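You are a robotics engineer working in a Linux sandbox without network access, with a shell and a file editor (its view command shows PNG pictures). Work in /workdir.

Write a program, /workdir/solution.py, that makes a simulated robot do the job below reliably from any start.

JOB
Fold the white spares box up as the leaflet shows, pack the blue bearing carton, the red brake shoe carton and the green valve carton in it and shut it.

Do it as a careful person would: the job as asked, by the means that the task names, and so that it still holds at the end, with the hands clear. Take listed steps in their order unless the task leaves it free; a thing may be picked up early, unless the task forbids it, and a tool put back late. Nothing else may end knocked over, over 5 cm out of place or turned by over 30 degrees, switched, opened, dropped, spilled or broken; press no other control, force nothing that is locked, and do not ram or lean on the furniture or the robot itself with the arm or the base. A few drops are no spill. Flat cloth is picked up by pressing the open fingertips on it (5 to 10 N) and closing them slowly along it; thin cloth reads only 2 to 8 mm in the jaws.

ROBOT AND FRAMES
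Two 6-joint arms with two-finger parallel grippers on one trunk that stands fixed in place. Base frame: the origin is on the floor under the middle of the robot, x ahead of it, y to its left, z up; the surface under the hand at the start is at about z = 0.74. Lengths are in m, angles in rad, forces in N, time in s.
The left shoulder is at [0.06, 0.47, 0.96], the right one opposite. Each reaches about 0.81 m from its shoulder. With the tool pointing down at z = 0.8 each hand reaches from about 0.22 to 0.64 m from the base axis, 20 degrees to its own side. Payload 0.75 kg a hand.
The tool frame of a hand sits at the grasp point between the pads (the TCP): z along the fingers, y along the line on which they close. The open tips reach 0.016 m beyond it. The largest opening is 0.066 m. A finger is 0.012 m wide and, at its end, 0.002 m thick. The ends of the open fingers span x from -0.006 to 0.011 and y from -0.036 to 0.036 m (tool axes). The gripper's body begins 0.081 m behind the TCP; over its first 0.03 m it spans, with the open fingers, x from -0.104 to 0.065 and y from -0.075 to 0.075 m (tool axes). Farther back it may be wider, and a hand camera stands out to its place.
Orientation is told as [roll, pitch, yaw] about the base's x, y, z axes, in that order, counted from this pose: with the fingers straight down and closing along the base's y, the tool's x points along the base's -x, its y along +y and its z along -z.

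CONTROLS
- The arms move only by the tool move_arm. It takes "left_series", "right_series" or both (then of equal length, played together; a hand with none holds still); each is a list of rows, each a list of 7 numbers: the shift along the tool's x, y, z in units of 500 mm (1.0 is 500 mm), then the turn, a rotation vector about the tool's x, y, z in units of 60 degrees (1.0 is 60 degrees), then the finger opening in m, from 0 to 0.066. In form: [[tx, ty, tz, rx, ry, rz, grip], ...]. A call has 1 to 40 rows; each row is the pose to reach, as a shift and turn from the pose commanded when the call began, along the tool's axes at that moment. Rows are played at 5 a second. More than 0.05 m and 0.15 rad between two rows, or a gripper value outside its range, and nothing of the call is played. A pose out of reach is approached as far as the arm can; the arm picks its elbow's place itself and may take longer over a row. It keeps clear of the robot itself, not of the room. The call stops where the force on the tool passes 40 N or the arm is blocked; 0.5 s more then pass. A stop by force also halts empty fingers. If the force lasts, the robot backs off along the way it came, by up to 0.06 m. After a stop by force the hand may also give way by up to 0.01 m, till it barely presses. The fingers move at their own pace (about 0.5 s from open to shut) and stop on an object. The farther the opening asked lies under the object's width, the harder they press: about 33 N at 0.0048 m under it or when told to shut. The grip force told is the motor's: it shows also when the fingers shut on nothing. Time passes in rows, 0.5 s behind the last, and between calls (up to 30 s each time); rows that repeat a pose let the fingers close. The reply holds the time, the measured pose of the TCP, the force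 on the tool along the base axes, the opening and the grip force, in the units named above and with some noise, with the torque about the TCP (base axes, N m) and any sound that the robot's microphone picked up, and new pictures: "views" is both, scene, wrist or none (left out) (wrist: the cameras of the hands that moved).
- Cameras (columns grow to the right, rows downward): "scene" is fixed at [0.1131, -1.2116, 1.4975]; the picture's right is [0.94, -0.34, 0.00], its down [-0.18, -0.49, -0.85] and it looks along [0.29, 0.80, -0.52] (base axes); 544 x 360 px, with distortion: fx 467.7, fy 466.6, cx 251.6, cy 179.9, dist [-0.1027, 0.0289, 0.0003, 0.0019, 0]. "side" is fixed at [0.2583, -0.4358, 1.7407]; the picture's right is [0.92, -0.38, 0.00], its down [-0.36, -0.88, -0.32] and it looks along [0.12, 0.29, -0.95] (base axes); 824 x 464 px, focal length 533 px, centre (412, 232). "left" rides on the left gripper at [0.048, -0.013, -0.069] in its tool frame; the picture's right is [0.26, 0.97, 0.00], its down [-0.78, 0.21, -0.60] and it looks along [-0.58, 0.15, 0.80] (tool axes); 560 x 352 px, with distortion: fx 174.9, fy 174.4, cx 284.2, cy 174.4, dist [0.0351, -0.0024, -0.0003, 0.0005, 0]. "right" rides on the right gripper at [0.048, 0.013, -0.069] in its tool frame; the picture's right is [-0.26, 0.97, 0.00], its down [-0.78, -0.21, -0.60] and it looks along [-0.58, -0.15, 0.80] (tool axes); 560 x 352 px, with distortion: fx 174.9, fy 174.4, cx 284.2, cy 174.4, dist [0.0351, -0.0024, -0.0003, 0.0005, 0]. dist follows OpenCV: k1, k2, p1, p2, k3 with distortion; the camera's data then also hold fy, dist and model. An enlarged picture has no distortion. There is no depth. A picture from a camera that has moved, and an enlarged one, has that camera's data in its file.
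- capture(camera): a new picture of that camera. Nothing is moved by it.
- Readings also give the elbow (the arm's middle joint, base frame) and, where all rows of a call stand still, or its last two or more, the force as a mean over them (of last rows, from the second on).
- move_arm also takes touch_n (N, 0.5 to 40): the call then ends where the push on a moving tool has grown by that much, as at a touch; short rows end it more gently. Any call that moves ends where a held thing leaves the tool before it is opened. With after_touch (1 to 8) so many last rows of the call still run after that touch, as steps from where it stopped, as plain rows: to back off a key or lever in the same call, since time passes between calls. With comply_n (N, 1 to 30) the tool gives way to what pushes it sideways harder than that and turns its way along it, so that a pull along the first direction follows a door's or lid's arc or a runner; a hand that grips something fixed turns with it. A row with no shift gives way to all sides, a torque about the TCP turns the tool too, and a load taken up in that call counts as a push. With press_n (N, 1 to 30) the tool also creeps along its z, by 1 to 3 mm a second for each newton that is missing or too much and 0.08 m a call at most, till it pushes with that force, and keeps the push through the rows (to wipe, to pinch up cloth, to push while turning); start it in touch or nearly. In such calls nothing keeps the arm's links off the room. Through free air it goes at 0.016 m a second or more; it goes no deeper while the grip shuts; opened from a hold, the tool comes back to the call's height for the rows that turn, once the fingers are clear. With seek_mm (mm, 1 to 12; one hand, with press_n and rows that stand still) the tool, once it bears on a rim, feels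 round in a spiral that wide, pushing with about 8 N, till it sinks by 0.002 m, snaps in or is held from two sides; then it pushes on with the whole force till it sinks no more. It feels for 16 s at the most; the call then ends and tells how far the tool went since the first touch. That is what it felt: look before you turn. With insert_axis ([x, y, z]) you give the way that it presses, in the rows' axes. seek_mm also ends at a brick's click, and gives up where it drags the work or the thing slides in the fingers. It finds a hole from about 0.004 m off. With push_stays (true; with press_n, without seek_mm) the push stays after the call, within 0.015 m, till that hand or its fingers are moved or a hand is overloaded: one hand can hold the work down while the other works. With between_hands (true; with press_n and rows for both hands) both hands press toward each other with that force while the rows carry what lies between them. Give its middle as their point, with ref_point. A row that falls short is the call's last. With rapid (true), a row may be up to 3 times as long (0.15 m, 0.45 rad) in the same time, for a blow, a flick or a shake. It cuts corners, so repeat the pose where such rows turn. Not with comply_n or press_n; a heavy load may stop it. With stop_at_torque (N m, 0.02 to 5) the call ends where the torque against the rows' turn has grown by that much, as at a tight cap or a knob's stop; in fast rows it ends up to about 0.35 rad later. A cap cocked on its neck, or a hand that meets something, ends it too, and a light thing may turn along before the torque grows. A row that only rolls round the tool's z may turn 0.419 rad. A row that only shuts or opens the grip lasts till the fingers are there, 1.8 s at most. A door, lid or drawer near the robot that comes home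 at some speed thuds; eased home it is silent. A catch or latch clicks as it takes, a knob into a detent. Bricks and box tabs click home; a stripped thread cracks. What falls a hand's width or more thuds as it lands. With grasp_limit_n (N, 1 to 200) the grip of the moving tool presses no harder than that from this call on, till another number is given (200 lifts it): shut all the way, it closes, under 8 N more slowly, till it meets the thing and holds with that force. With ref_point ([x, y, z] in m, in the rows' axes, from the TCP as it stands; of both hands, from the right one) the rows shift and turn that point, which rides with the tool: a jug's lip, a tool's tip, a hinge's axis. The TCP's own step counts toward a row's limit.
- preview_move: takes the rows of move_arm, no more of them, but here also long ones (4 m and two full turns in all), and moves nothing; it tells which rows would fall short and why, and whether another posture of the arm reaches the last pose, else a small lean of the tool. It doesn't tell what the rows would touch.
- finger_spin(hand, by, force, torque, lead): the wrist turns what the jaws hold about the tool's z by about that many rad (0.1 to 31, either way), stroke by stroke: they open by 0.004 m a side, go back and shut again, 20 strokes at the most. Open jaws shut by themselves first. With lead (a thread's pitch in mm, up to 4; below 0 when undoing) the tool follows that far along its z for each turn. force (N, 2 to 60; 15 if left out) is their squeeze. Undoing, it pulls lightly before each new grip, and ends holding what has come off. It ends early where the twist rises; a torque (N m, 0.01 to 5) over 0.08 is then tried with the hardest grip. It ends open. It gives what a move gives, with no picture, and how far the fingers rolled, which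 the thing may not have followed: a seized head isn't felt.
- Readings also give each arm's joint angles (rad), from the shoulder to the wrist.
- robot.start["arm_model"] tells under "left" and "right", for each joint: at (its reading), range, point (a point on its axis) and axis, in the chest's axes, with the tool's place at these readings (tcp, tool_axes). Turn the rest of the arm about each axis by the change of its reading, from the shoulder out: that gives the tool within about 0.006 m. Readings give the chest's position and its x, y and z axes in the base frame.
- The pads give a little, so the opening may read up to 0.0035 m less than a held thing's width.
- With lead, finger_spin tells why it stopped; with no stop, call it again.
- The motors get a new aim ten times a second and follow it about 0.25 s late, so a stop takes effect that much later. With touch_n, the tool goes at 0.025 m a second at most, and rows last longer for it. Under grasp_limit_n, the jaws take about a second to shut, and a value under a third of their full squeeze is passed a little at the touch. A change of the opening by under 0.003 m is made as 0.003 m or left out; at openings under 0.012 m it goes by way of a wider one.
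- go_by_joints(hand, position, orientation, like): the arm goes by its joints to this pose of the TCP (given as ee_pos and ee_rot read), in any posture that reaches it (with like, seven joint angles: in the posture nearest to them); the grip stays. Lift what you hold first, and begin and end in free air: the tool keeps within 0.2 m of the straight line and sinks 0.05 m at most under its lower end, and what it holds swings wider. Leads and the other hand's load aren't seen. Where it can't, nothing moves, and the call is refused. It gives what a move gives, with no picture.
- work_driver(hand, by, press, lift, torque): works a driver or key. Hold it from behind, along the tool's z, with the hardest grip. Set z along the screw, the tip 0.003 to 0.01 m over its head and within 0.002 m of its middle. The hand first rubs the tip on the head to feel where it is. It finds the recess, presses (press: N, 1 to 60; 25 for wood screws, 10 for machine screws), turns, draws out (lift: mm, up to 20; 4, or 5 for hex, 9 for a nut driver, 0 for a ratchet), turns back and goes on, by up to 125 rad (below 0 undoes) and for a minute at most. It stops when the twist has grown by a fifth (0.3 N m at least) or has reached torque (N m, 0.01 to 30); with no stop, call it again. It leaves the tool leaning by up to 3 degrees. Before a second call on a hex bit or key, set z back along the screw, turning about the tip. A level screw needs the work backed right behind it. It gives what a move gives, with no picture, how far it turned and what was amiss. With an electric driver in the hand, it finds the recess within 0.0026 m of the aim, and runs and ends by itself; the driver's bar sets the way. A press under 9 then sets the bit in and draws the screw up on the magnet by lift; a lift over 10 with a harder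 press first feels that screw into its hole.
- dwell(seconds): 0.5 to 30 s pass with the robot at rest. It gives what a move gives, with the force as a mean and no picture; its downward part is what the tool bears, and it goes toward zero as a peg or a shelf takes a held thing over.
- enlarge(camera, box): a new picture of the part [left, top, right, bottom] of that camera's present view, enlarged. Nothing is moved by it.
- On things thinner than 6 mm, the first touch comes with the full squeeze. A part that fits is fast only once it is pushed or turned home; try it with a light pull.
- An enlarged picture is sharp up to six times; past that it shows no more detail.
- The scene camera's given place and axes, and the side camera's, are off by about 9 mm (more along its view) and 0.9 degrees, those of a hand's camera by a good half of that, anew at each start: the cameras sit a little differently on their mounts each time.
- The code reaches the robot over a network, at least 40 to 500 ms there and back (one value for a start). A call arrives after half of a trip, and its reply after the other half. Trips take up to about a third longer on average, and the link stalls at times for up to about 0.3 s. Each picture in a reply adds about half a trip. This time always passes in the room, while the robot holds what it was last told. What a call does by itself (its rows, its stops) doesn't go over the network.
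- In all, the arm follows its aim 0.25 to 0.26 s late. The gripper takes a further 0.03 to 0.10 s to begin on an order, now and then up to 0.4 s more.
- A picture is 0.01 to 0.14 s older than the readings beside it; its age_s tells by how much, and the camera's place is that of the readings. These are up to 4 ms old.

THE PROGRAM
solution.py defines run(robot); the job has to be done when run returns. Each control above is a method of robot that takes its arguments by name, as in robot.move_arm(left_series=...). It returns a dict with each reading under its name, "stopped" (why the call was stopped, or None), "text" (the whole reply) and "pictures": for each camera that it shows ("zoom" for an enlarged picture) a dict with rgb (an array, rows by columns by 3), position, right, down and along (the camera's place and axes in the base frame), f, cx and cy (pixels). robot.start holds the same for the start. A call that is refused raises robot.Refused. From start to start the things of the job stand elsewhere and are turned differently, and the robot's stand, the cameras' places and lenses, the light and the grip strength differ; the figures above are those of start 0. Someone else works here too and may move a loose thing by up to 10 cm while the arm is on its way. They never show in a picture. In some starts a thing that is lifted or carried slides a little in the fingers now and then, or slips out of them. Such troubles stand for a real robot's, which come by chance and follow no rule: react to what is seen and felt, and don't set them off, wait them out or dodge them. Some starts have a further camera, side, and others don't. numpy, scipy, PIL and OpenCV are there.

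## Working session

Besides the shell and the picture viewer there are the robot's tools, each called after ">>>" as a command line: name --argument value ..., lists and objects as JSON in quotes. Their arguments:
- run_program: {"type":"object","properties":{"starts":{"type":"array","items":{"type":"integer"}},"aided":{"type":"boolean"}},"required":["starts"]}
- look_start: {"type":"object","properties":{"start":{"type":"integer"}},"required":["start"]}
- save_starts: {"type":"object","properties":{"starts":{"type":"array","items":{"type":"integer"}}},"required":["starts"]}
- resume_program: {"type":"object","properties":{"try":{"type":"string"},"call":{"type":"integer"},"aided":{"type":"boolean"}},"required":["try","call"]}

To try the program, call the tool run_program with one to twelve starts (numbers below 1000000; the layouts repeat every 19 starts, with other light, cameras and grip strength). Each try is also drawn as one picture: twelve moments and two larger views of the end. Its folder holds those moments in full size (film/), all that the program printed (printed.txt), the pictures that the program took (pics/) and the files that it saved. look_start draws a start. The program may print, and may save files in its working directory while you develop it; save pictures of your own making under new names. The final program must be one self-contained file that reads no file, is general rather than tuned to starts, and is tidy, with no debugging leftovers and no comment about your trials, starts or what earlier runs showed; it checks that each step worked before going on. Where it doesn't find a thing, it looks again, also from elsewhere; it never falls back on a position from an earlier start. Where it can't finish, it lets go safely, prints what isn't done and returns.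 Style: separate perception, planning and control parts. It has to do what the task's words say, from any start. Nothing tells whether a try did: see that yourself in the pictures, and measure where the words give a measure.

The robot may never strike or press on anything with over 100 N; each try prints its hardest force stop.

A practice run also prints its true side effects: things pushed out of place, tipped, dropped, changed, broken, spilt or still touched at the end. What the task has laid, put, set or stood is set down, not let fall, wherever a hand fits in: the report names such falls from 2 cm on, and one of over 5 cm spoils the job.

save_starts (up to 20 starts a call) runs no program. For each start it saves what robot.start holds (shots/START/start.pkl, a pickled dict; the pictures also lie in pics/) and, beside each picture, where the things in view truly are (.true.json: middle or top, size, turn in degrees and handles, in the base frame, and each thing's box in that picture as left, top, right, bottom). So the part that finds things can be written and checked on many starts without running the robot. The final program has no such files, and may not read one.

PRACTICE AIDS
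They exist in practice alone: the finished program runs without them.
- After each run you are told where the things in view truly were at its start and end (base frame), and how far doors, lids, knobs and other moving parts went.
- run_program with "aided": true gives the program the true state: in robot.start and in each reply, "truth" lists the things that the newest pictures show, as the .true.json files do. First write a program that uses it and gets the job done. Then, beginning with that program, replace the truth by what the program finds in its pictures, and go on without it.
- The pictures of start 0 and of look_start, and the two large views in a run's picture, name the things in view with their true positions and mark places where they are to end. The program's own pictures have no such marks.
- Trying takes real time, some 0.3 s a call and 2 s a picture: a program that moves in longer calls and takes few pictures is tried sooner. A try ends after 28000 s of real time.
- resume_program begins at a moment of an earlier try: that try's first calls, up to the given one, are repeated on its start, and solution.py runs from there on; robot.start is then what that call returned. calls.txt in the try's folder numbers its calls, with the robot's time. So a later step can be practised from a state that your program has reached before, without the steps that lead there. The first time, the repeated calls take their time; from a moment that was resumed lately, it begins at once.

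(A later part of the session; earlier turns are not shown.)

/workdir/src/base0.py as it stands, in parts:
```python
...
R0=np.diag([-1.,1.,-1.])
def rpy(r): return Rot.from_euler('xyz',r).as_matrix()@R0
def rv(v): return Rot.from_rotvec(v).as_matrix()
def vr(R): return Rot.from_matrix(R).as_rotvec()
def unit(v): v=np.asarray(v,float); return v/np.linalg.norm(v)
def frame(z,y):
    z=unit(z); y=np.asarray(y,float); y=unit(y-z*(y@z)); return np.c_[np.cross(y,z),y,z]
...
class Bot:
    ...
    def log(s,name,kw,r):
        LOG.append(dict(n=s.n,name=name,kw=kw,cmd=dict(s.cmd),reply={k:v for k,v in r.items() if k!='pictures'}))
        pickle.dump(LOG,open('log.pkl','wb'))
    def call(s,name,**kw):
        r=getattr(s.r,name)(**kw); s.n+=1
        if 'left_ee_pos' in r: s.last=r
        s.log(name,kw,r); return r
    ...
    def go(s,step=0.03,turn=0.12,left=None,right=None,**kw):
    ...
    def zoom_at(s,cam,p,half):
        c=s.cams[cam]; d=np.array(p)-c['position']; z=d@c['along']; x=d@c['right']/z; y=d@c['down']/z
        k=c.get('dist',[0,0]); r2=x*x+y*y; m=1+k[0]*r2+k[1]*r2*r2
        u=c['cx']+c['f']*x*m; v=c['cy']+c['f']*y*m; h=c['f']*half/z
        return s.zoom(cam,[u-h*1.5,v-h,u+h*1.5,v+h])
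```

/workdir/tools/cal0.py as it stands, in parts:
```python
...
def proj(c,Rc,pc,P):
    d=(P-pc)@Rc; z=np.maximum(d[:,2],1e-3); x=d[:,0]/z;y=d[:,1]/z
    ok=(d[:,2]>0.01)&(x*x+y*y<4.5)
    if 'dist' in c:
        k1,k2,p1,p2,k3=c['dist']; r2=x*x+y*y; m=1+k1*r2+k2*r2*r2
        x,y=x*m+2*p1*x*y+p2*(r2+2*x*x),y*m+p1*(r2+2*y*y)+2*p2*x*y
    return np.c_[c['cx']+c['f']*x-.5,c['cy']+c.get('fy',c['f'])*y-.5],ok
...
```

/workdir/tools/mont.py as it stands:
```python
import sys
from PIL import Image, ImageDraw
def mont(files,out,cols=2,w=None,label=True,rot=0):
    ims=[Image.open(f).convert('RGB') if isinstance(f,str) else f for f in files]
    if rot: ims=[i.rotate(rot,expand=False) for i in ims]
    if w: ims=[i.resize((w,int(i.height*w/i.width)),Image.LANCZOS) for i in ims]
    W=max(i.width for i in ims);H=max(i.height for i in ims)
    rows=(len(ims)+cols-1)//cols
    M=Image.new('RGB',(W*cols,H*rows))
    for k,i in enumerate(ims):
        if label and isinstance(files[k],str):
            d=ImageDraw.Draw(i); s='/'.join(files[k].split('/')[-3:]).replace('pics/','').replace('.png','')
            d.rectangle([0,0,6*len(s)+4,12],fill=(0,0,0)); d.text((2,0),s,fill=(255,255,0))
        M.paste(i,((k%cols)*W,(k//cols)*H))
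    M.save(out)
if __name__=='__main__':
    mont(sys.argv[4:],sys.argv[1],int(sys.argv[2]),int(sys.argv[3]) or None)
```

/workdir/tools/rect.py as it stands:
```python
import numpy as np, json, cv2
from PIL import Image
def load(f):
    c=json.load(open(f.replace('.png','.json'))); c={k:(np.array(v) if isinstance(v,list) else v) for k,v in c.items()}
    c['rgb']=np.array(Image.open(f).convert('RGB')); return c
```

View /workdir/v/a.png

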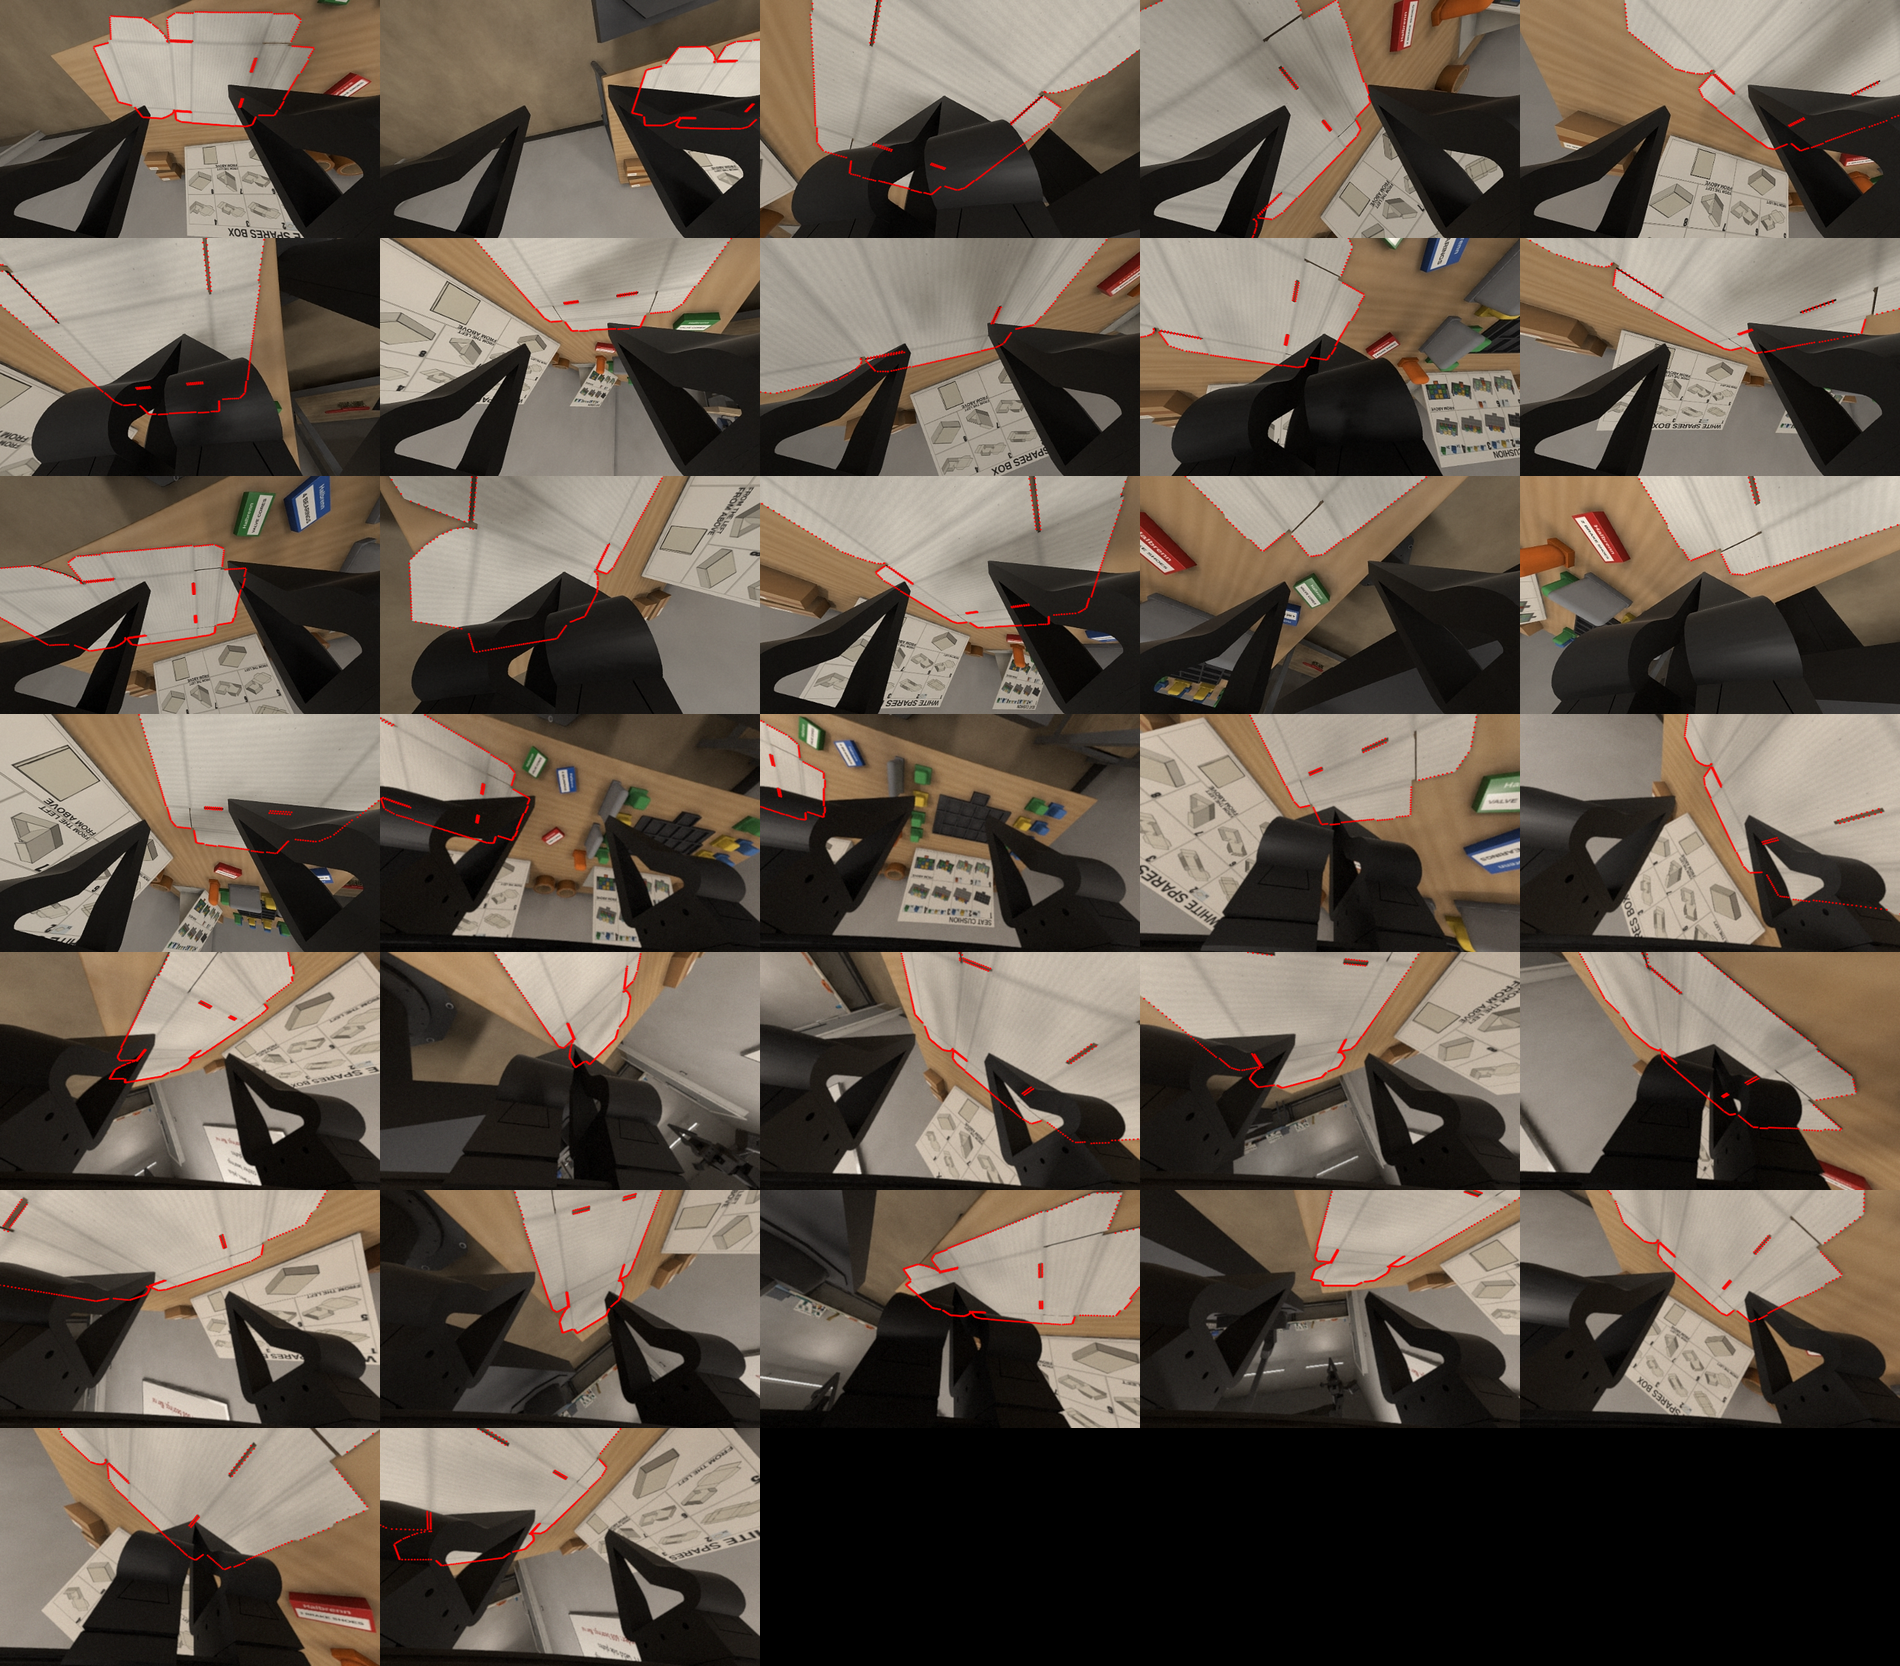

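```bash
cd /workdir; cat > tools/cal1.py <<'E'
from cal0 import *
J=[0,1,3,4,5,6]
class Chain:
    def __init__(s,m):
        s.q0=np.array(m['at'])[J]; s.pt=np.array(m['point'])[J]+[0,0,0.96]; s.ax=np.array([unit(a) for a in np.array(m['axis'])[J]])
        s.tcp=np.array(m['tcp'])+[0,0,0.96]; U,_,V=np.linalg.svd(np.array(m['tool_axes']).T); s.R=U@V
    def fk(s,q):
        R=np.eye(3);t=np.zeros(3);P=[];A=[]
        for p,a,d in zip(s.pt,s.ax,q-s.q0):
            P.append(R@p+t);A.append(R@a); Q=rv(a*d); t=t+R@(p-Q@p); R=R@Q
        return R@s.tcp+t,R@s.R,np.array(P),np.array(A)
    def grav(s,q):
        p,R,P,A=s.fk(q); C=[(P[1]+P[2])/2,(P[2]+P[4])/2,p-0.12*R[:,2]]; m=[0.8,0.8,1.0]; first=[1,2,5]
        return np.array([sum(A[j]@np.cross(c-P[j],[0,0,-9.8*mm]) for c,mm,f in zip(C,m,first) if j<=f) for j in range(6)])
if __name__=='__main__':
  np.set_printoptions(suppress=True,linewidth=170)
  am,out=pickle.load(open(sys.argv[1]+'/cal.pkl','rb'))
  for h in ('right','left'):
    ch=Chain(am[h]); O=[o for o in out if o[0]==h]
    print([x.round(4) for x in ch.fk(np.array([0,0,np.pi/2,0,0,0]))])
    print('fk err',np.array([ch.fk(np.array(o[2]['reply'][h+'_joint angles'])[J])[0]-o[2]['reply'][h+'_ee_pos'] for o in O]).std(0)*1000)
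    def pred(x,o):
        _,c,e,Rc,pc,i=o; q=np.array(e['reply'][h+'_joint angles'])[J]
        p0,R0_,_,_=ch.fk(q); p1,R1,_,_=ch.fk(q+x[:6]+x[12:18]*ch.grav(q))
        R_=np.c_[c['right'],c['down'],c['along']]; Rb=rv(x[21:24])
        return Rb@R1@rv(x[6:9])@R0_.T@R_, Rb@(p1+R1@(R0_.T@(c['position']-p0)+x[9:12])-ch.pt[0])+ch.pt[0]+x[18:21]
    for name,act in [('off+mount',range(12)),('+sag',range(18)),('+base',range(24))]:
        sig=np.r_[[0.05]*6,[0.01]*3,[0.005]*3,[0.02]*6,[0.005]*3,[0.01]*3]; act=list(act)
        def full(y): x=np.zeros(24); x[act]=y; return x*sig
        def f(y):
            x=full(y); return np.concatenate([((proj(o[1],*pred(x,o),o[5]['P'])[0]-o[5]['tgt'])*o[5]['n']).sum(1) for o in O]+[y])
        r=least_squares(f,np.zeros(len(act)),loss='soft_l1'); x=full(r.x)
        E=np.array([np.r_[np.degrees(vr(o[3]@pred(x,o)[0].T)),(o[4]-pred(x,o)[1])*1000] for o in O])
        print(h,name,'px',np.median(abs(r.fun)).round(2),'err',E[2:].std(0).round(2)); print('   ',np.degrees(x[:9]).round(2),(x[9:12]*1000).round(1),x[12:18].round(4),(x[18:21]*1000).round(1),np.degrees(x[21:]).round(2))
    print(E.round(1).T)
E
cd tools; python3 cal1.py ../runs/005_start0
```

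```text
[array([ 0.6193, -0.47  ,  1.26  ]), array([[ 0.0008,  0.0001,  1.    ],
       [ 0.0009,  1.    , -0.0001],
       [-1.    ,  0.0009,  0.0008]]), array([[ 0.06  , -0.47  ,  0.912 ],
       [ 0.06  , -0.47  ,  0.96  ],
       [ 0.1196, -0.4699,  1.26  ],
       [ 0.3195, -0.47  ,  1.26  ],
       [ 0.4196, -0.47  ,  1.26  ],
       [ 0.5243, -0.47  ,  1.2599]]), array([[ 0.    ,  0.    ,  1.    ],
       [ 0.    ,  1.    ,  0.    ],
       [ 0.    ,  1.    , -0.    ],
       [ 1.    , -0.0001, -0.0001],
       [ 0.    ,  1.    ,  0.0001],
       [ 1.    , -0.0001, -0.0001]])]
fk err [0.24267848 0.25406407 0.30085432]
right off+mount px 0.6 err [0.22 0.19 0.12 1.07 1.83 1.25]
    [ 0.84  1.64 -1.41 -3.98  1.5   2.72  0.23  0.06 -0.31] [-1.7  4.7 -0.5] [0. 0. 0. 0. 0. 0.] [0. 0. 0.] [0. 0. 0.]
right +sag px 0.45 err [0.28 0.18 0.08 1.13 2.1  0.96]
    [ 0.87  2.93 -2.63 -4.03  1.56  2.47  0.23 -0.09  0.01] [-1.5  5.3 -2.1] [ 0.     -0.0022  0.0049 -0.0111 -0.0109  0.0003] [0. 0. 0.] [0. 0. 0.]
right +base px 0.23 err [0.15 0.19 0.11 0.82 0.53 0.71]
    [ 1.22 -0.96  0.53 -3.84  1.15  2.8   0.24  0.08  0.02] [-2.2  5.   3.3] [0.     0.0005 0.0023 0.0197 0.0019 0.0003] [ 9.2  3.8 -0.4] [-0.51  0.16  0.04]
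[[-0.2  0.8  0.   0.   0.   0.1 -0.1  0.   0.1 -0.  -0.1 -0.  -0.  -0.3 -0.4 -0.1]
 [ 0.2 -0.3  0.  -0.3 -0.2  0.2 -0.1 -0.  -0.4 -0.  -0.1  0.1  0.1  0.   0.3 -0. ]
 [-0.  -0.2  0.  -0.2  0.1 -0.   0.   0.1  0.   0.2 -0.1 -0.   0.1  0.1  0.2 -0.1]
 [ 1.  -4.3  0.3 -1.3 -1.1  0.9  0.   0.1 -1.4  0.4 -0.2  0.7  0.4  0.2  1.3 -0.9]
 [ 1.9 -7.   0.5  0.1  0.5  0.2  0.4 -0.2 -0.7 -0.9  0.5  0.3 -0.4  0.1  1.1  0.8]
 [ 0.5 -4.1  0.1 -0.9  0.6  0.6  0.2  0.1 -1.2 -0.4 -0.5  0.4 -0.   1.5  1.   1. ]]
[array([0.6193, 0.47  , 1.2601]), array([[ 0.0009,  0.    ,  1.    ],
       [-0.0008,  1.    , -0.    ],
       [-1.    , -0.0008,  0.0009]]), array([[0.06  , 0.47  , 0.912 ],
       [0.06  , 0.47  , 0.96  ],
       [0.1196, 0.47  , 1.26  ],
       [0.3196, 0.47  , 1.26  ],
       [0.4196, 0.4701, 1.26  ],
       [0.5243, 0.47  , 1.26  ]]), array([[ 0.    ,  0.    , -1.    ],
       [-0.    ,  1.    ,  0.    ],
       [-0.    ,  1.    , -0.    ],
       [-1.    , -0.0001,  0.    ],
       [-0.    ,  1.    ,  0.    ],
       [-1.    , -0.    , -0.0001]])]
fk err [0.40455983 0.27698876 0.38227346]
left off+mount px 0.42 err [0.18 0.32 0.23 1.61 1.27 1.23]
    [ 0.39  0.42 -0.23 -1.48 -0.37  0.35  0.05  0.41 -0.04] [  0.6   0.5 -10.1] [0. 0. 0. 0. 0. 0.] [0. 0. 0.] [0. 0. 0.]
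left +sag px 0.36 err [0.14 0.32 0.26 1.66 1.27 1.04]
    [ 0.39  1.14 -0.37 -1.46 -0.33  0.33 -0.05  0.37 -0.05] [  0.9   0.  -10.9] [-0.     -0.0008 -0.0009  0.0017  0.0051  0.0014] [0. 0. 0.] [0. 0. 0.]
left +base px 0.19 err [0.13 0.27 0.09 1.18 0.54 1.1 ]
    [ 0.39  1.69 -0.44 -1.51 -0.38  0.53  0.02  0.06  0.1 ] [  2.1   0.7 -11.9] [ 0.     -0.0009  0.0023  0.0011  0.0031 -0.0002] [ 1.6 -4.2 -0.2] [-0.65 -0.65 -0.02]
[[ 0.8  0.8 -0.1  0.3  0.  -0.3 -0.   0.1  0.  -0.1 -0.1 -0.1  0.  -0.1  0.  -0. ]
 [-0.  -0.6 -0.5  0.8  0.   0.1  0.1 -0.   0.1  0.1  0.  -0.1 -0.1 -0.2 -0.3  0. ]
 [ 0.1  0.  -0.1  0.1 -0.2 -0.1 -0.1 -0.  -0.  -0.2 -0.  -0.  -0.1  0.   0.1 -0.2]
 [-0.4 -3.2 -1.9  3.3  0.8  0.8  0.8  0.3 -0.   1.2  0.5  0.  -0.1 -0.9 -1.   1. ]
 [-5.9 -8.6  0.4 -1.1  0.7  1.3  0.7 -0.   0.   0.8  0.8  0.3  0.4  0.2  0.   0. ]
 [ 0.8  1.3 -1.4  2.9 -0.1 -1.5  0.2  0.7  0.7  0.1 -0.8 -0.8  0.2 -1.2 -0.8 -0.4]]
```

```bash
cd /workdir/tools; cat > cal2.py <<'E'
from cal1 import *
np.set_printoptions(suppress=True,linewidth=190)
def ik(ch,p,R,q):
    for i in range(30):
        p1,R1,P,A=ch.fk(q); e=np.r_[p-p1,vr(R@R1.T)]; Jm=np.r_[np.cross(A,p1-P).T,A.T]
        q=q+np.linalg.solve(Jm.T@Jm+1e-6*np.eye(6),Jm.T@e)
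    return q,Jm
L=pickle.load(open('../runs/005_start0/log.pkl','rb'))
for h in ('right','left'):
    ch=Chain(L[0]['reply']['arm_model'][h]); prev=L[0]['cmd'][h]
    for e in L:
        if h+'_series' not in e['kw']: continue
        q=np.array(e['reply'][h+'_joint angles'])[J]; p,R=e['cmd'][h]; qc,Jm=ik(ch,p,R,q)
        qb,_=ik(ch,p+(prev[0]-p)*0.2,R@rv(vr(R.T@prev[1])*0.2),qc); prev=(p,R)
        tau=Jm.T@np.r_[e['reply'][h+'_wrist_force'],e['reply'][h+'_torque']]
        print(h[0],((qc-q)*1000).round(0),((qc-qb)*1000).round(0),ch.grav(q).round(1)[1:5],tau.round(1))
E
python3 cal2.py
```

```text
Traceback (most recent call last):
  File "/workdir/tools/cal2.py", line 13, in <module>
    q=np.array(e['reply'][h+'_joint angles'])[J]; p,R=e['cmd'][h]; qc,Jm=ik(ch,p,R,q)
               ~~~~~~~~~~^^^^^^^^^^^^^^^^^^^
KeyError: 'right_joint angles'
```

```bash
cd /workdir/tools; sed -i "s/if h+'_series' not in e\['kw'\]: continue/if h+'_series' not in e['kw'] or e['name']!='move_arm': continue/" cal2.py; python3 cal2.py
```

```text
r [  8.  -4. -21. -13.  10.   7.] [-404.  154. -176.    3.   21. -403.] [ 3.1  4.1 -0.  -0. ] [0.2 0.4 2.6 0.1 1.  0. ]
r [ 2.  6. -6. -8.  2.  1.] [ 136.  325. -313.    1.  -13. -278.] [ 7.7  3.4 -0.   0. ] [-0.2  0.7  3.4  0.   1.9  0.1]
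r [  3. -18.   3.  -3.  -8.   7.] [ 114.  -23.   32. -129. -231.  711.] [ 7.8  3.8 -0.1  0.3] [-0.6  2.2 -0.8  0.  -0.6  0. ]
r [  5. -12.   1. -12.  -5.   5.] [ -62.    1.  -25. -127.   52. -245.] [ 7.7  3.8 -0.   0.1] [0.3 1.5 2.2 0.1 0.8 0.1]
r [  3.   7.  10.  -6. -14.   6.] [ 95.  19.  28.  -7. -39. -22.] [ 6.8  3.3 -0.   0.1] [-0.3 -1.4 -1.6 -0.1 -0.3  0.1]
r [  2. -17.   8. -24. -11.  27.] [ -36.  -30.   21.  191.  -92. -187.] [ 6.1  3.8 -0.1  0.4] [ 0.1  1.  -2.5  0.  -1.1 -0.1]
r [  1.  11.  -5. -12.  -7.  15.] [ -4.  55. -37.   1.  24. 237.] [ 7.   3.4 -0.   0.4] [ 0.1 -0.1  2.3 -0.1  1.3 -0.1]
r [-1.  9. -9.  2. -2. -1.] [  53.   85. -212.    8.  179.  -25.] [ 8.9  4.2 -0.   0.2] [0.3 1.  3.9 0.1 2.6 0. ]
r [ -1. -16.   7. -27.  -8.  21.] [ -73.  -34.  147. -343. -171.  204.] [6.2 3.3 0.1 0.2] [ 0.5  1.  -2.5 -0.1 -1.   0.1]
r [ 1.  9. -2. 11. -2.  1.] [  44.   53. -119.  118.  106.  149.] [ 7.7  3.9 -0.   0.1] [ 0.4  1.2  3.9 -0.1  2.2 -0.1]
r [  3.  -3.   2. -15.  -3.   7.] [-104.  -31.  109. -347. -109.  451.] [4.6 3.1 0.1 0.2] [-0.4  0.4 -2.4 -0.1 -0.7  0.1]
r [  1.  14. -10. -24.   2.  27.] [  13.   39.  -38.  -39.   38. -360.] [5.5 3.  0.  0.3] [ 0.1  0.1  2.1 -0.   1.  -0.1]
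r [ -3.   9. -12.   6.   3.  -9.] [  74.  160. -314.    1.  232. -235.] [ 9.   3.9 -0.   0.1] [0.  1.3 3.9 0.1 2.5 0.1]
r [ -1. -17.   4.  12.  -8.  -7.] [-19.  -2.   3.  14. -45. -52.] [ 9.2  4.1 -0.   0.2] [ 0.2 -0.8 -3.7  0.  -2.4 -0.1]
r [  2. -21.  -7.  -3.   0.   3.] [-75.   1. -20.  -8.  17. 154.] [ 8.6  4.1 -0.   0.2] [-0.1  2.6  0.7  0.  -0.5  0.1]
r [ 13.  -9. -14. -17.   7.  14.] [-295.  -57.  -89.    1.  221.   -4.] [ 3.2  4.1 -0.  -0. ] [ 0.   1.2  1.2  0.  -0.4  0.1]
l [ 9. -7.  0. -7.  4.  4.] [-206.  -68.   -2.    1.   68. -205.] [ 3.   4.1 -0.  -0. ] [ 0.1  0.4 -1.3  0.  -1.3  0. ]
l [  4.   9. -11.  -6.   3.   7.] [  75.  366. -493.  -80.   48.  235.] [10.2  4.4  0.1  0.3] [-0.2  2.6  5.   0.2  3.6 -0. ]
l [ -2. -39.  80.  22. -48. -29.] [  -6.  127. -218.  108.   37. -118.] [11.2  4.7 -0.2  0.5] [ 1.2 -1.   0.4  0.2  1.2 -0. ]
l [  2. -22.  10.  -2.  -2.   7.] [  67.  -70.  196. -567.  -13.  239.] [8.2 3.7 0.2 0.1] [ 0.6  1.7 -2.4 -0.2 -1.4  0.1]
l [  2.  -9. -14.   9.   3.  -8.] [   3.    9.  -62.  205.   51. -398.] [8.5 4.2 0.1 0.5] [-0.5  2.7  3.1  0.   1.1 -0. ]
l [ -3.  -1.   3.  13. -10.  -8.] [-24.  71. -89. 111. -15. 364.] [10.4  4.5 -0.2  0.4] [ 1.4 -0.6  2.6 -0.2  2.4 -0.1]
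l [ -2.  -5.  17.   3. -12. -10.] [ -12.   -1.   24.  -65.  -45. -306.] [10.7  4.5 -0.1  0.5] [-0.1 -1.8 -2.2  0.2 -1.3  0.1]
l [  2. -30.  15.   2. -16.   4.] [ 47. -16.  52. -98. -30. 500.] [9.8 4.1 0.  0.5] [ 0.4  0.9 -3.5  0.1 -2.1  0.1]
l [-2. -2.  3. -1. -8. -1.] [ -11.   32.  -67.  -69.   28. -177.] [10.6  4.5  0.2  0.4] [-1.6  1.1  4.   0.2  3.2  0.1]
l [  5. -25.  10.   2.   1.   4.] [  30.  -63.   69.   17.   23. -223.] [8.8 4.2 0.2 0.3] [ 0.6  1.3 -2.7 -0.1 -2.3 -0. ]
l [ -1.   3.  12.   7. -13.   2.] [-16.  -1.  25. 142. -39. 142.] [ 9.1  4.3 -0.2  0.4] [ 0.5 -2.6 -2.3  0.2 -0.7 -0.1]
l [ -1. -22.   8.   1.  -3.   2.] [ -30.  -21.   55.  201.  -14. -380.] [ 8.1  4.  -0.2  0.2] [-1.2  2.2 -2.3  0.1 -1.5 -0.1]
l [ 1. -1.  3. -3. -7.  2.] [ -22.  139. -288.  -36.  224.  376.] [10.2  4.5 -0.1  0.4] [ 0.5  2.2  4.9 -0.   3.7  0. ]
l [  4.  -5.  13.   5. -21.  -3.] [-12.  42. -39.  11.  -0.  -9.] [10.7  4.5 -0.1  0.4] [ 1.2  1.8  4.4 -0.   3.9 -0. ]
l [  1. -27.  11.  -1. -12.  -2.] [  12.  -67.  121. -143. -110. -176.] [9.7 4.4 0.2 0.4] [ 0.5  1.4 -3.1 -0.1 -2.4  0.1]
l [ 11.  11. -30. -17.  10.  13.] [-481.   40. -166.   20.  292. -212.] [ 3.   4.1 -0.  -0. ] [-0.   0.4  2.9 -0.   1.3  0. ]
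```

```bash
cd /workdir; cat > exp/e2.py <<'E'
def run(robot):
    b=Bot(robot); b.cams=robot.start['pictures']
    D=rpy([0,0,0])
    def J(h,p,R):
        b.cmd[h]=(np.array(p),R)
        r=b.call('go_by_joints',hand=h,position=list(map(float,p)),orientation=list(map(float,Rot.from_matrix(R@R0).as_euler('xyz'))))
        print('J',r['time'],r['stopped'],r[h+'_ee_pos'],r[h+'_ee_rot'])
    J('left',[0.3,0.42,1.1],D)
    p=np.array([0.47,-0.2,0.92]); v=unit(p-b.cams['side']['position']); z=unit(np.cross(np.cross(v,[0.6,0.8,0]),v))
    Q=frame(z,np.cross(z,-v))
    J('right',p,Q)
    b.zoom_at('side',p-0.07*z,0.12); b.zoom_at('side',p-0.02*z,0.055)
    b.go(right=[(p,Q,0.0),(None,)])
    b.zoom_at('side',p-0.02*z,0.055)
    b.go(right=[(p,Q@rv([0,0,1.5708]),0.0),(None,)])
    b.zoom_at('side',p-0.07*z,0.12); b.zoom_at('side',p-0.02*z,0.055)
    p=np.array([0.45,-0.2,0.85]); J('right',p,D)
    for ax in (2,0,1):
        for d in [4,8,12,16,20,30,26,22,18,14,10,0]:
            b.go(right=[(p+np.eye(3)[ax]*d/1000,D)])
    r=b.call('dwell',seconds=5); print(r['text'])
    for zz in [0.78,0.77,0.765,0.76,0.755,0.75,0.745,0.74,0.735,0.73]:
        b.go(right=[([0.45,-0.2,zz],D),(None,),(None,)],step=0.01)
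    b.zoom_at('scene',[0.45,-0.2,0.76],0.05)
    for zz in [0.74,0.75,0.76,0.77,0.78,0.8]:
        b.go(right=[([0.45,-0.2,zz],D),(None,),(None,)],step=0.01)
    r=b.go(right=[([0.45,-0.2,0.72],D)],step=0.005,touch_n=4); print(r['text'])
    b.go(right=[(None,),(None,)])
    b.go(right=[([0.45,-0.2,0.8],D),(None,),(None,)],step=0.01)
E
cat src/base0.py exp/e2.py > solution.py
```

```text
(no output)
```

>>> run_program --starts '[0]'

```text
start 0: the program crashed; ended at 2 s after 2 calls; force stops 0; side effects: none; picture: runs/006_start0/film.png
truly, at the start (base frame, m): white spares box middle [0.474, -0.168, 0.741], turned 163.0 degrees; blue bearing carton middle [0.361, 0.139, 0.749], turned 21.0 degrees; white spares box inside top [0.473, -0.17, 0.743], turned 163.0 degrees; red brake shoe carton middle [0.565, 0.133, 0.749], turned 143.0 degrees; green valve carton middle [0.342, 0.055, 0.749], turned 156.0 degrees; grey hip guide middle [0.385, 0.272, 0.781], turned -90.0 degrees; white spares box right back ear middle [0.32, -0.233, 0.741], turned to 0.0 degrees (shut 90.0, open 0.0); white spares box right side middle [0.352, -0.13, 0.741], turned to 0.0 degrees (shut 90.0, open 0.0); white spares box back wall middle [0.442, -0.272, 0.741], turned to -0.0 degrees (shut 90.0, open 0.0); white spares box right lid wing middle [0.298, -0.338, 0.741], turned to 0.0 degrees (shut 90.0, open 0.0); white spares box right front ear middle [0.383, -0.028, 0.741], turned to -0.0 degrees (shut 90.0, open 0.0); white spares box lid middle [0.412, -0.37, 0.741], turned to 0.0 degrees (shut 90.0, open 0.0); green foam cell middle [0.36, 0.345, 0.768], turned -88.0 degrees; white spares box front wall middle [0.506, -0.065, 0.741], turned to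 -0.0 degrees (shut 90.0, open 0.0); grey hip guide middle [0.53, 0.272, 0.781], turned -90.0 degrees; yellow foam cell middle [0.443, 0.345, 0.762], turned -88.0 degrees
truly, at the end (base frame, m): white spares box middle [0.474, -0.168, 0.741], turned 163.0 degrees; blue bearing carton middle [0.361, 0.139, 0.749], turned 21.0 degrees; white spares box inside top [0.473, -0.17, 0.743], turned 163.0 degrees; red brake shoe carton middle [0.565, 0.133, 0.749], turned 143.0 degrees; green valve carton middle [0.342, 0.055, 0.749], turned 156.0 degrees; white spares box right back ear middle [0.32, -0.233, 0.741], turned to 0.0 degrees (shut 90.0, open 0.0); white spares box right side middle [0.352, -0.13, 0.741], turned to 0.0 degrees (shut 90.0, open 0.0); white spares box back wall middle [0.442, -0.272, 0.741], turned to -0.0 degrees (shut 90.0, open 0.0); white spares box right lid wing middle [0.298, -0.338, 0.741], turned to 0.0 degrees (shut 90.0, open 0.0); white spares box lid middle [0.412, -0.37, 0.741], turned to 0.0 degrees (shut 90.0, open 0.0); white spares box right front ear middle [0.383, -0.028, 0.741], turned to -0.0 degrees (shut 90.0, open 0.0); white spares box front wall middle [0.506, -0.065, 0.741], turned to -0.0 degrees (shut 90.0, open 0.0); green foam cell middle [0.36, 0.345, 0.768], turned -88.0 degrees; white spares box left back ear middle [0.565, -0.309, 0.741], turned to 0.0 degrees (shut 90.0, open 0.0); white spares box wall top middle [0.515, -0.036, 0.741], turned to -0.0 degrees (shut 90.0, open 0.0); white spares box left side middle [0.596, -0.206, 0.741], turned to 0.0 degrees (shut 90.0, open 0.0)
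truly, parts that move: white spares box right back ear turns from 90 (shut) to 0 (open) degrees: 0 at the start, 0 to 0 on the way, 0 at the end; white spares box right side turns from 90 (shut) to 0 (open) degrees: 0 at the start, 0 to 0 on the way, 0 at the end; white spares box back wall turns from 90 (shut) to 0 (open) degrees: -0 at the start, -0 to -0 on the way, -0 at the end; white spares box right lid wing turns from 90 (shut) to 0 (open) degrees: 0 at the start, 0 to 0 on the way, 0 at the end; white spares box right front ear turns from 90 (shut) to 0 (open) degrees: -0 at the start, -0 to -0 on the way, -0 at the end; white spares box lid turns from 90 (shut) to 0 (open) degrees: 0 at the start, 0 to 0 on the way, 0 at the end; white spares box front wall turns from 90 (shut) to 0 (open) degrees: -0 at the start, -0 to -0 on the way, -0 at the end; white spares box left back ear turns from 90 (shut) to 0 (open) degrees: 0 at the start, 0 to 0 on the way, 0 at the end
J 1.7 None [0.3027, 0.4189, 1.0968] [0.003, 0.007, -0.004]
Traceback (most recent call last):
  File "solution.py", line 69, in run
    J('right',p,Q)
    ~^^^^^^^^^^^^^
  File "solution.py", line 64, in J
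    r=b.call('go_by_joints',hand=h,position=list(map(float,p)),orientation=list(map(float,Rot.from_matrix(R@R0).as_euler('xyz'))))
  File "solution.py", line 23, in call
    r=getattr(s.r,name)(**kw); s.n+=1
Refused: it found no way there; nothing moved
```

```bash
cd /workdir; d=$(ls -d runs/* | tail -1); cat $d/printed.txt | cut -c1-200 | grep -v '^left\|^chest' | head -66; python3 tools/mont.py v/a.png 2 0 $d/pics/*zoom.png
```

```text
J 1.7 None [0.3027, 0.4189, 1.0968] [0.003, 0.007, -0.004]
Traceback (most recent call last):
  File "solution.py", line 69, in run
    J('right',p,Q)
    ~^^^^^^^^^^^^^
  File "solution.py", line 64, in J
    r=b.call('go_by_joints',hand=h,position=list(map(float,p)),orientation=list(map(float,Rot.from_matrix(R@R0).as_euler('xyz'))))
  File "solution.py", line 23, in call
    r=getattr(s.r,name)(**kw); s.n+=1
Refused: it found no way there; nothing movedTraceback (most recent call last):
  File "/workdir/tools/mont.py", line 17, in <module>
    mont(sys.argv[4:],sys.argv[1],int(sys.argv[2]),int(sys.argv[3]) or None)
    ~~~~^^^^^^^^^^^^^^^^^^^^^^^^^^^^^^^^^^^^^^^^^^^^^^^^^^^^^^^^^^^^^^^^^^^^
  File "/workdir/tools/mont.py", line 4, in mont
    ims=[Image.open(f).convert('RGB') if isinstance(f,str) else f for f in files]
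         ~~~~~~~~~~^^^
    fp = builtins.open(filename, "rb")
FileNotFoundError: [Errno 2] No such file or directory: 'runs/006_start0/pics/*zoom.png'
```

View /workdir/v/a.png

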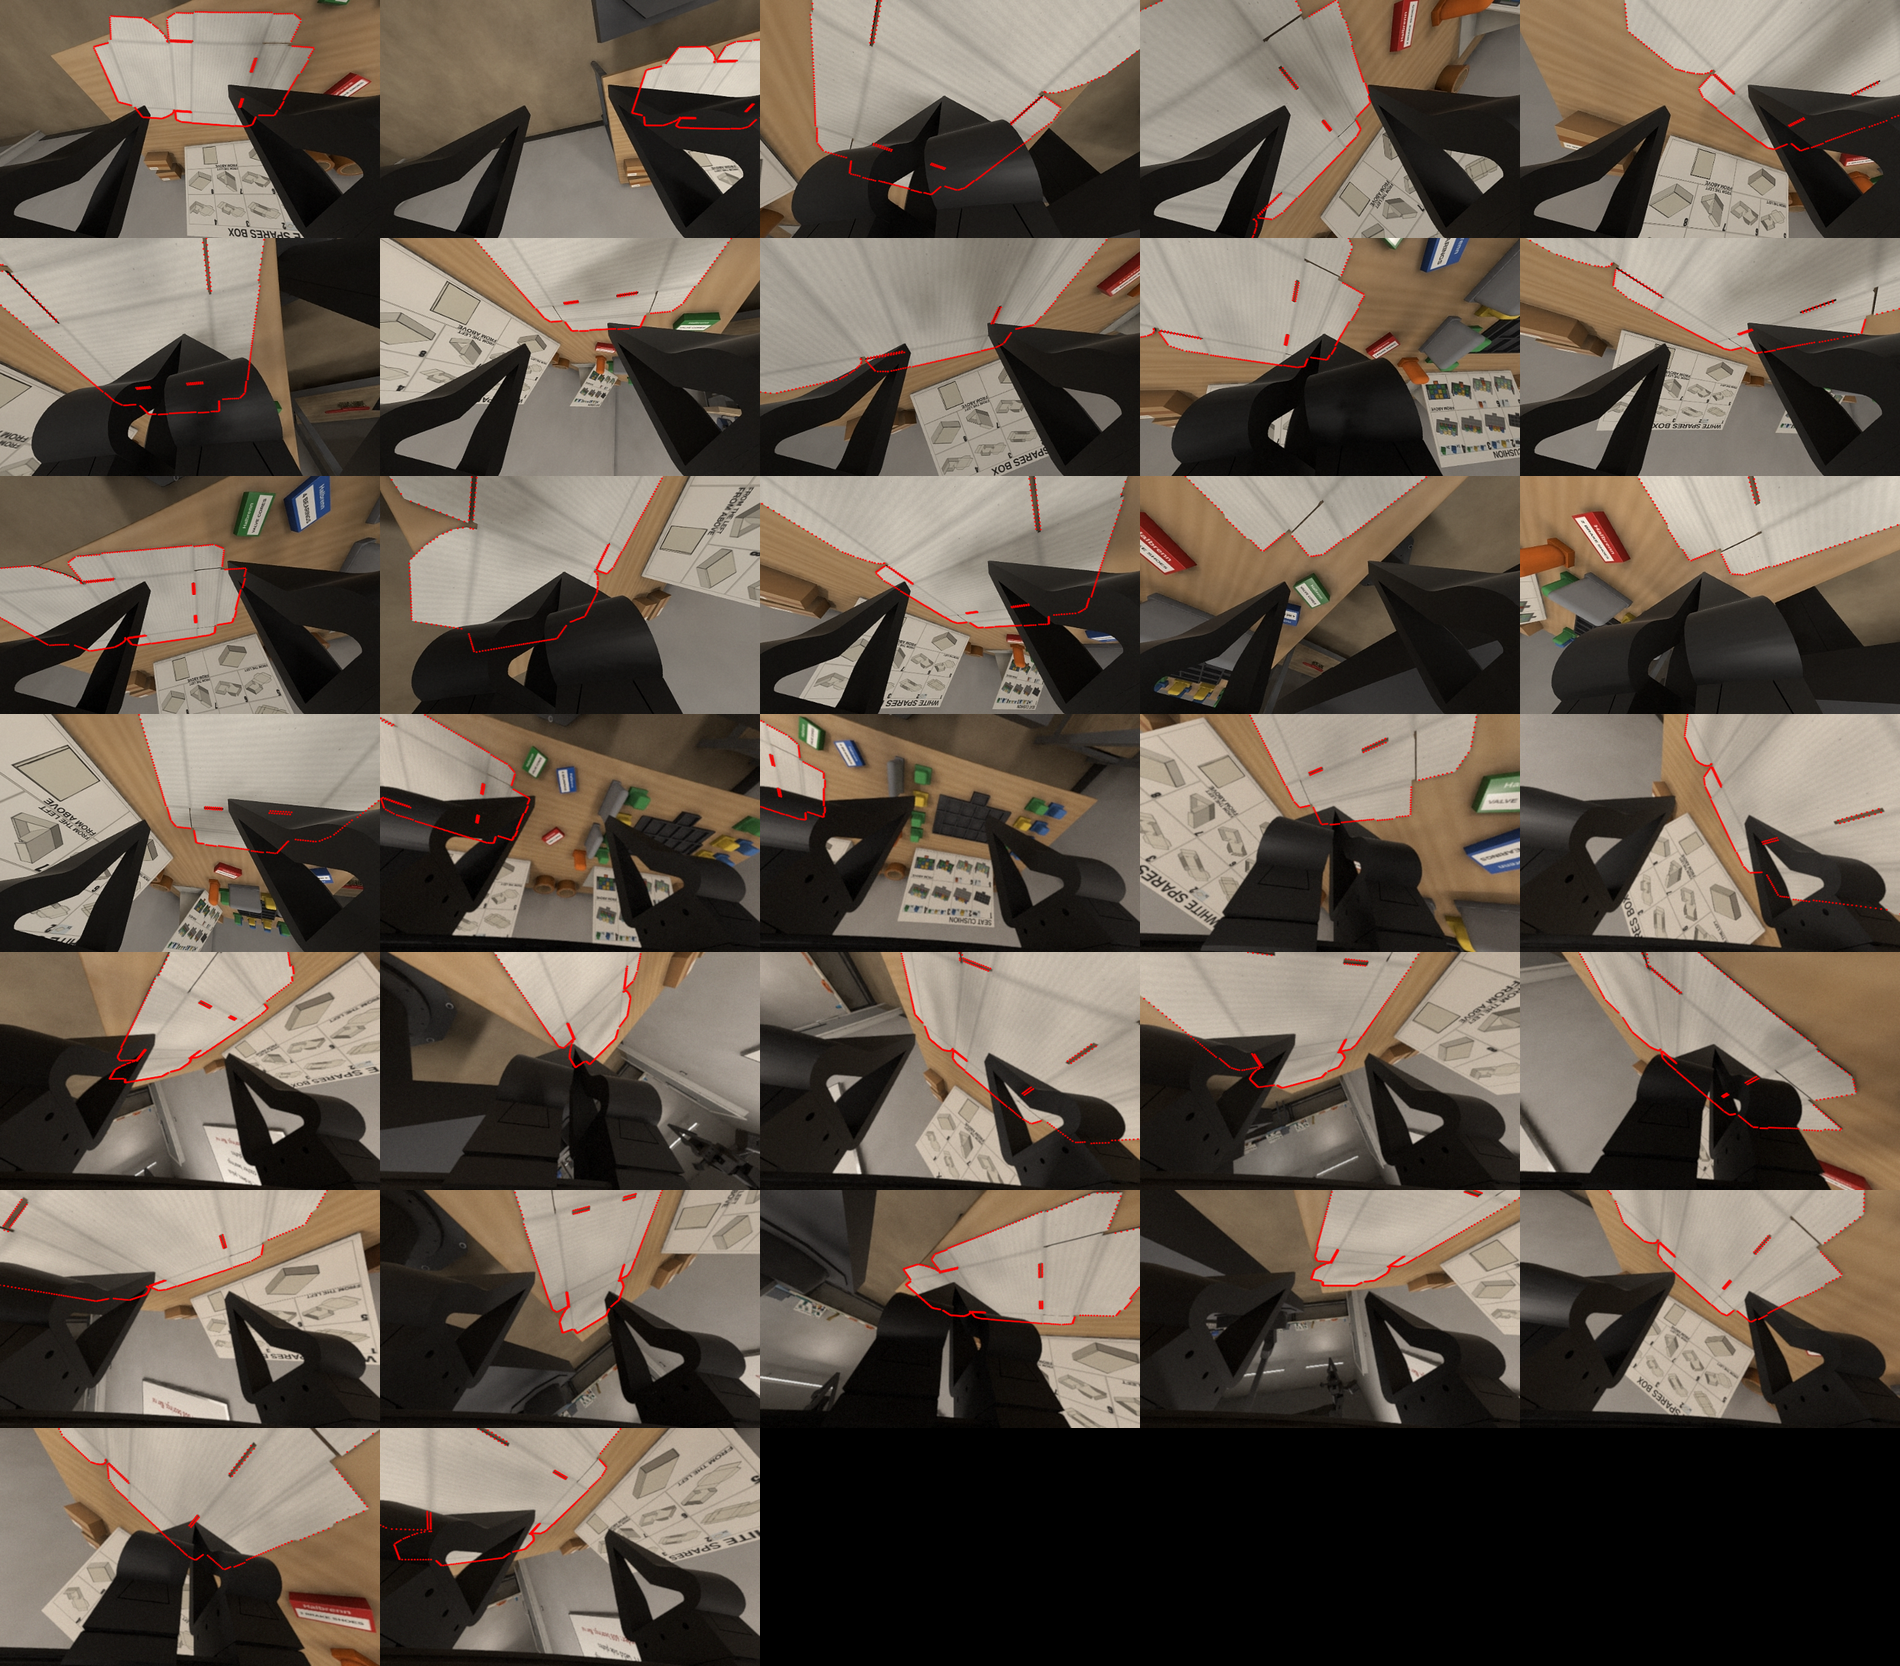

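```bash
cd /workdir; rm v/*.png; python3 - <<'E'
s=open('exp/e2.py').read()
s=s.replace("""z=unit(np.cross(np.cross(v,[0.6,0.8,0]),v))""","""z=unit([0.41,0.27,-0.05])""")
s=s.replace("J('right',p,Q)","J('right',[0.4,-0.246,1.0],rv([0,0,0.582])@D); b.go(right=[(p,frame(z,[-0.27,0.41,0])),(p,Q)])")
open('exp/e2.py','w').write(s)
E
cat src/base0.py exp/e2.py > solution.py
```

```text
(no output)
```

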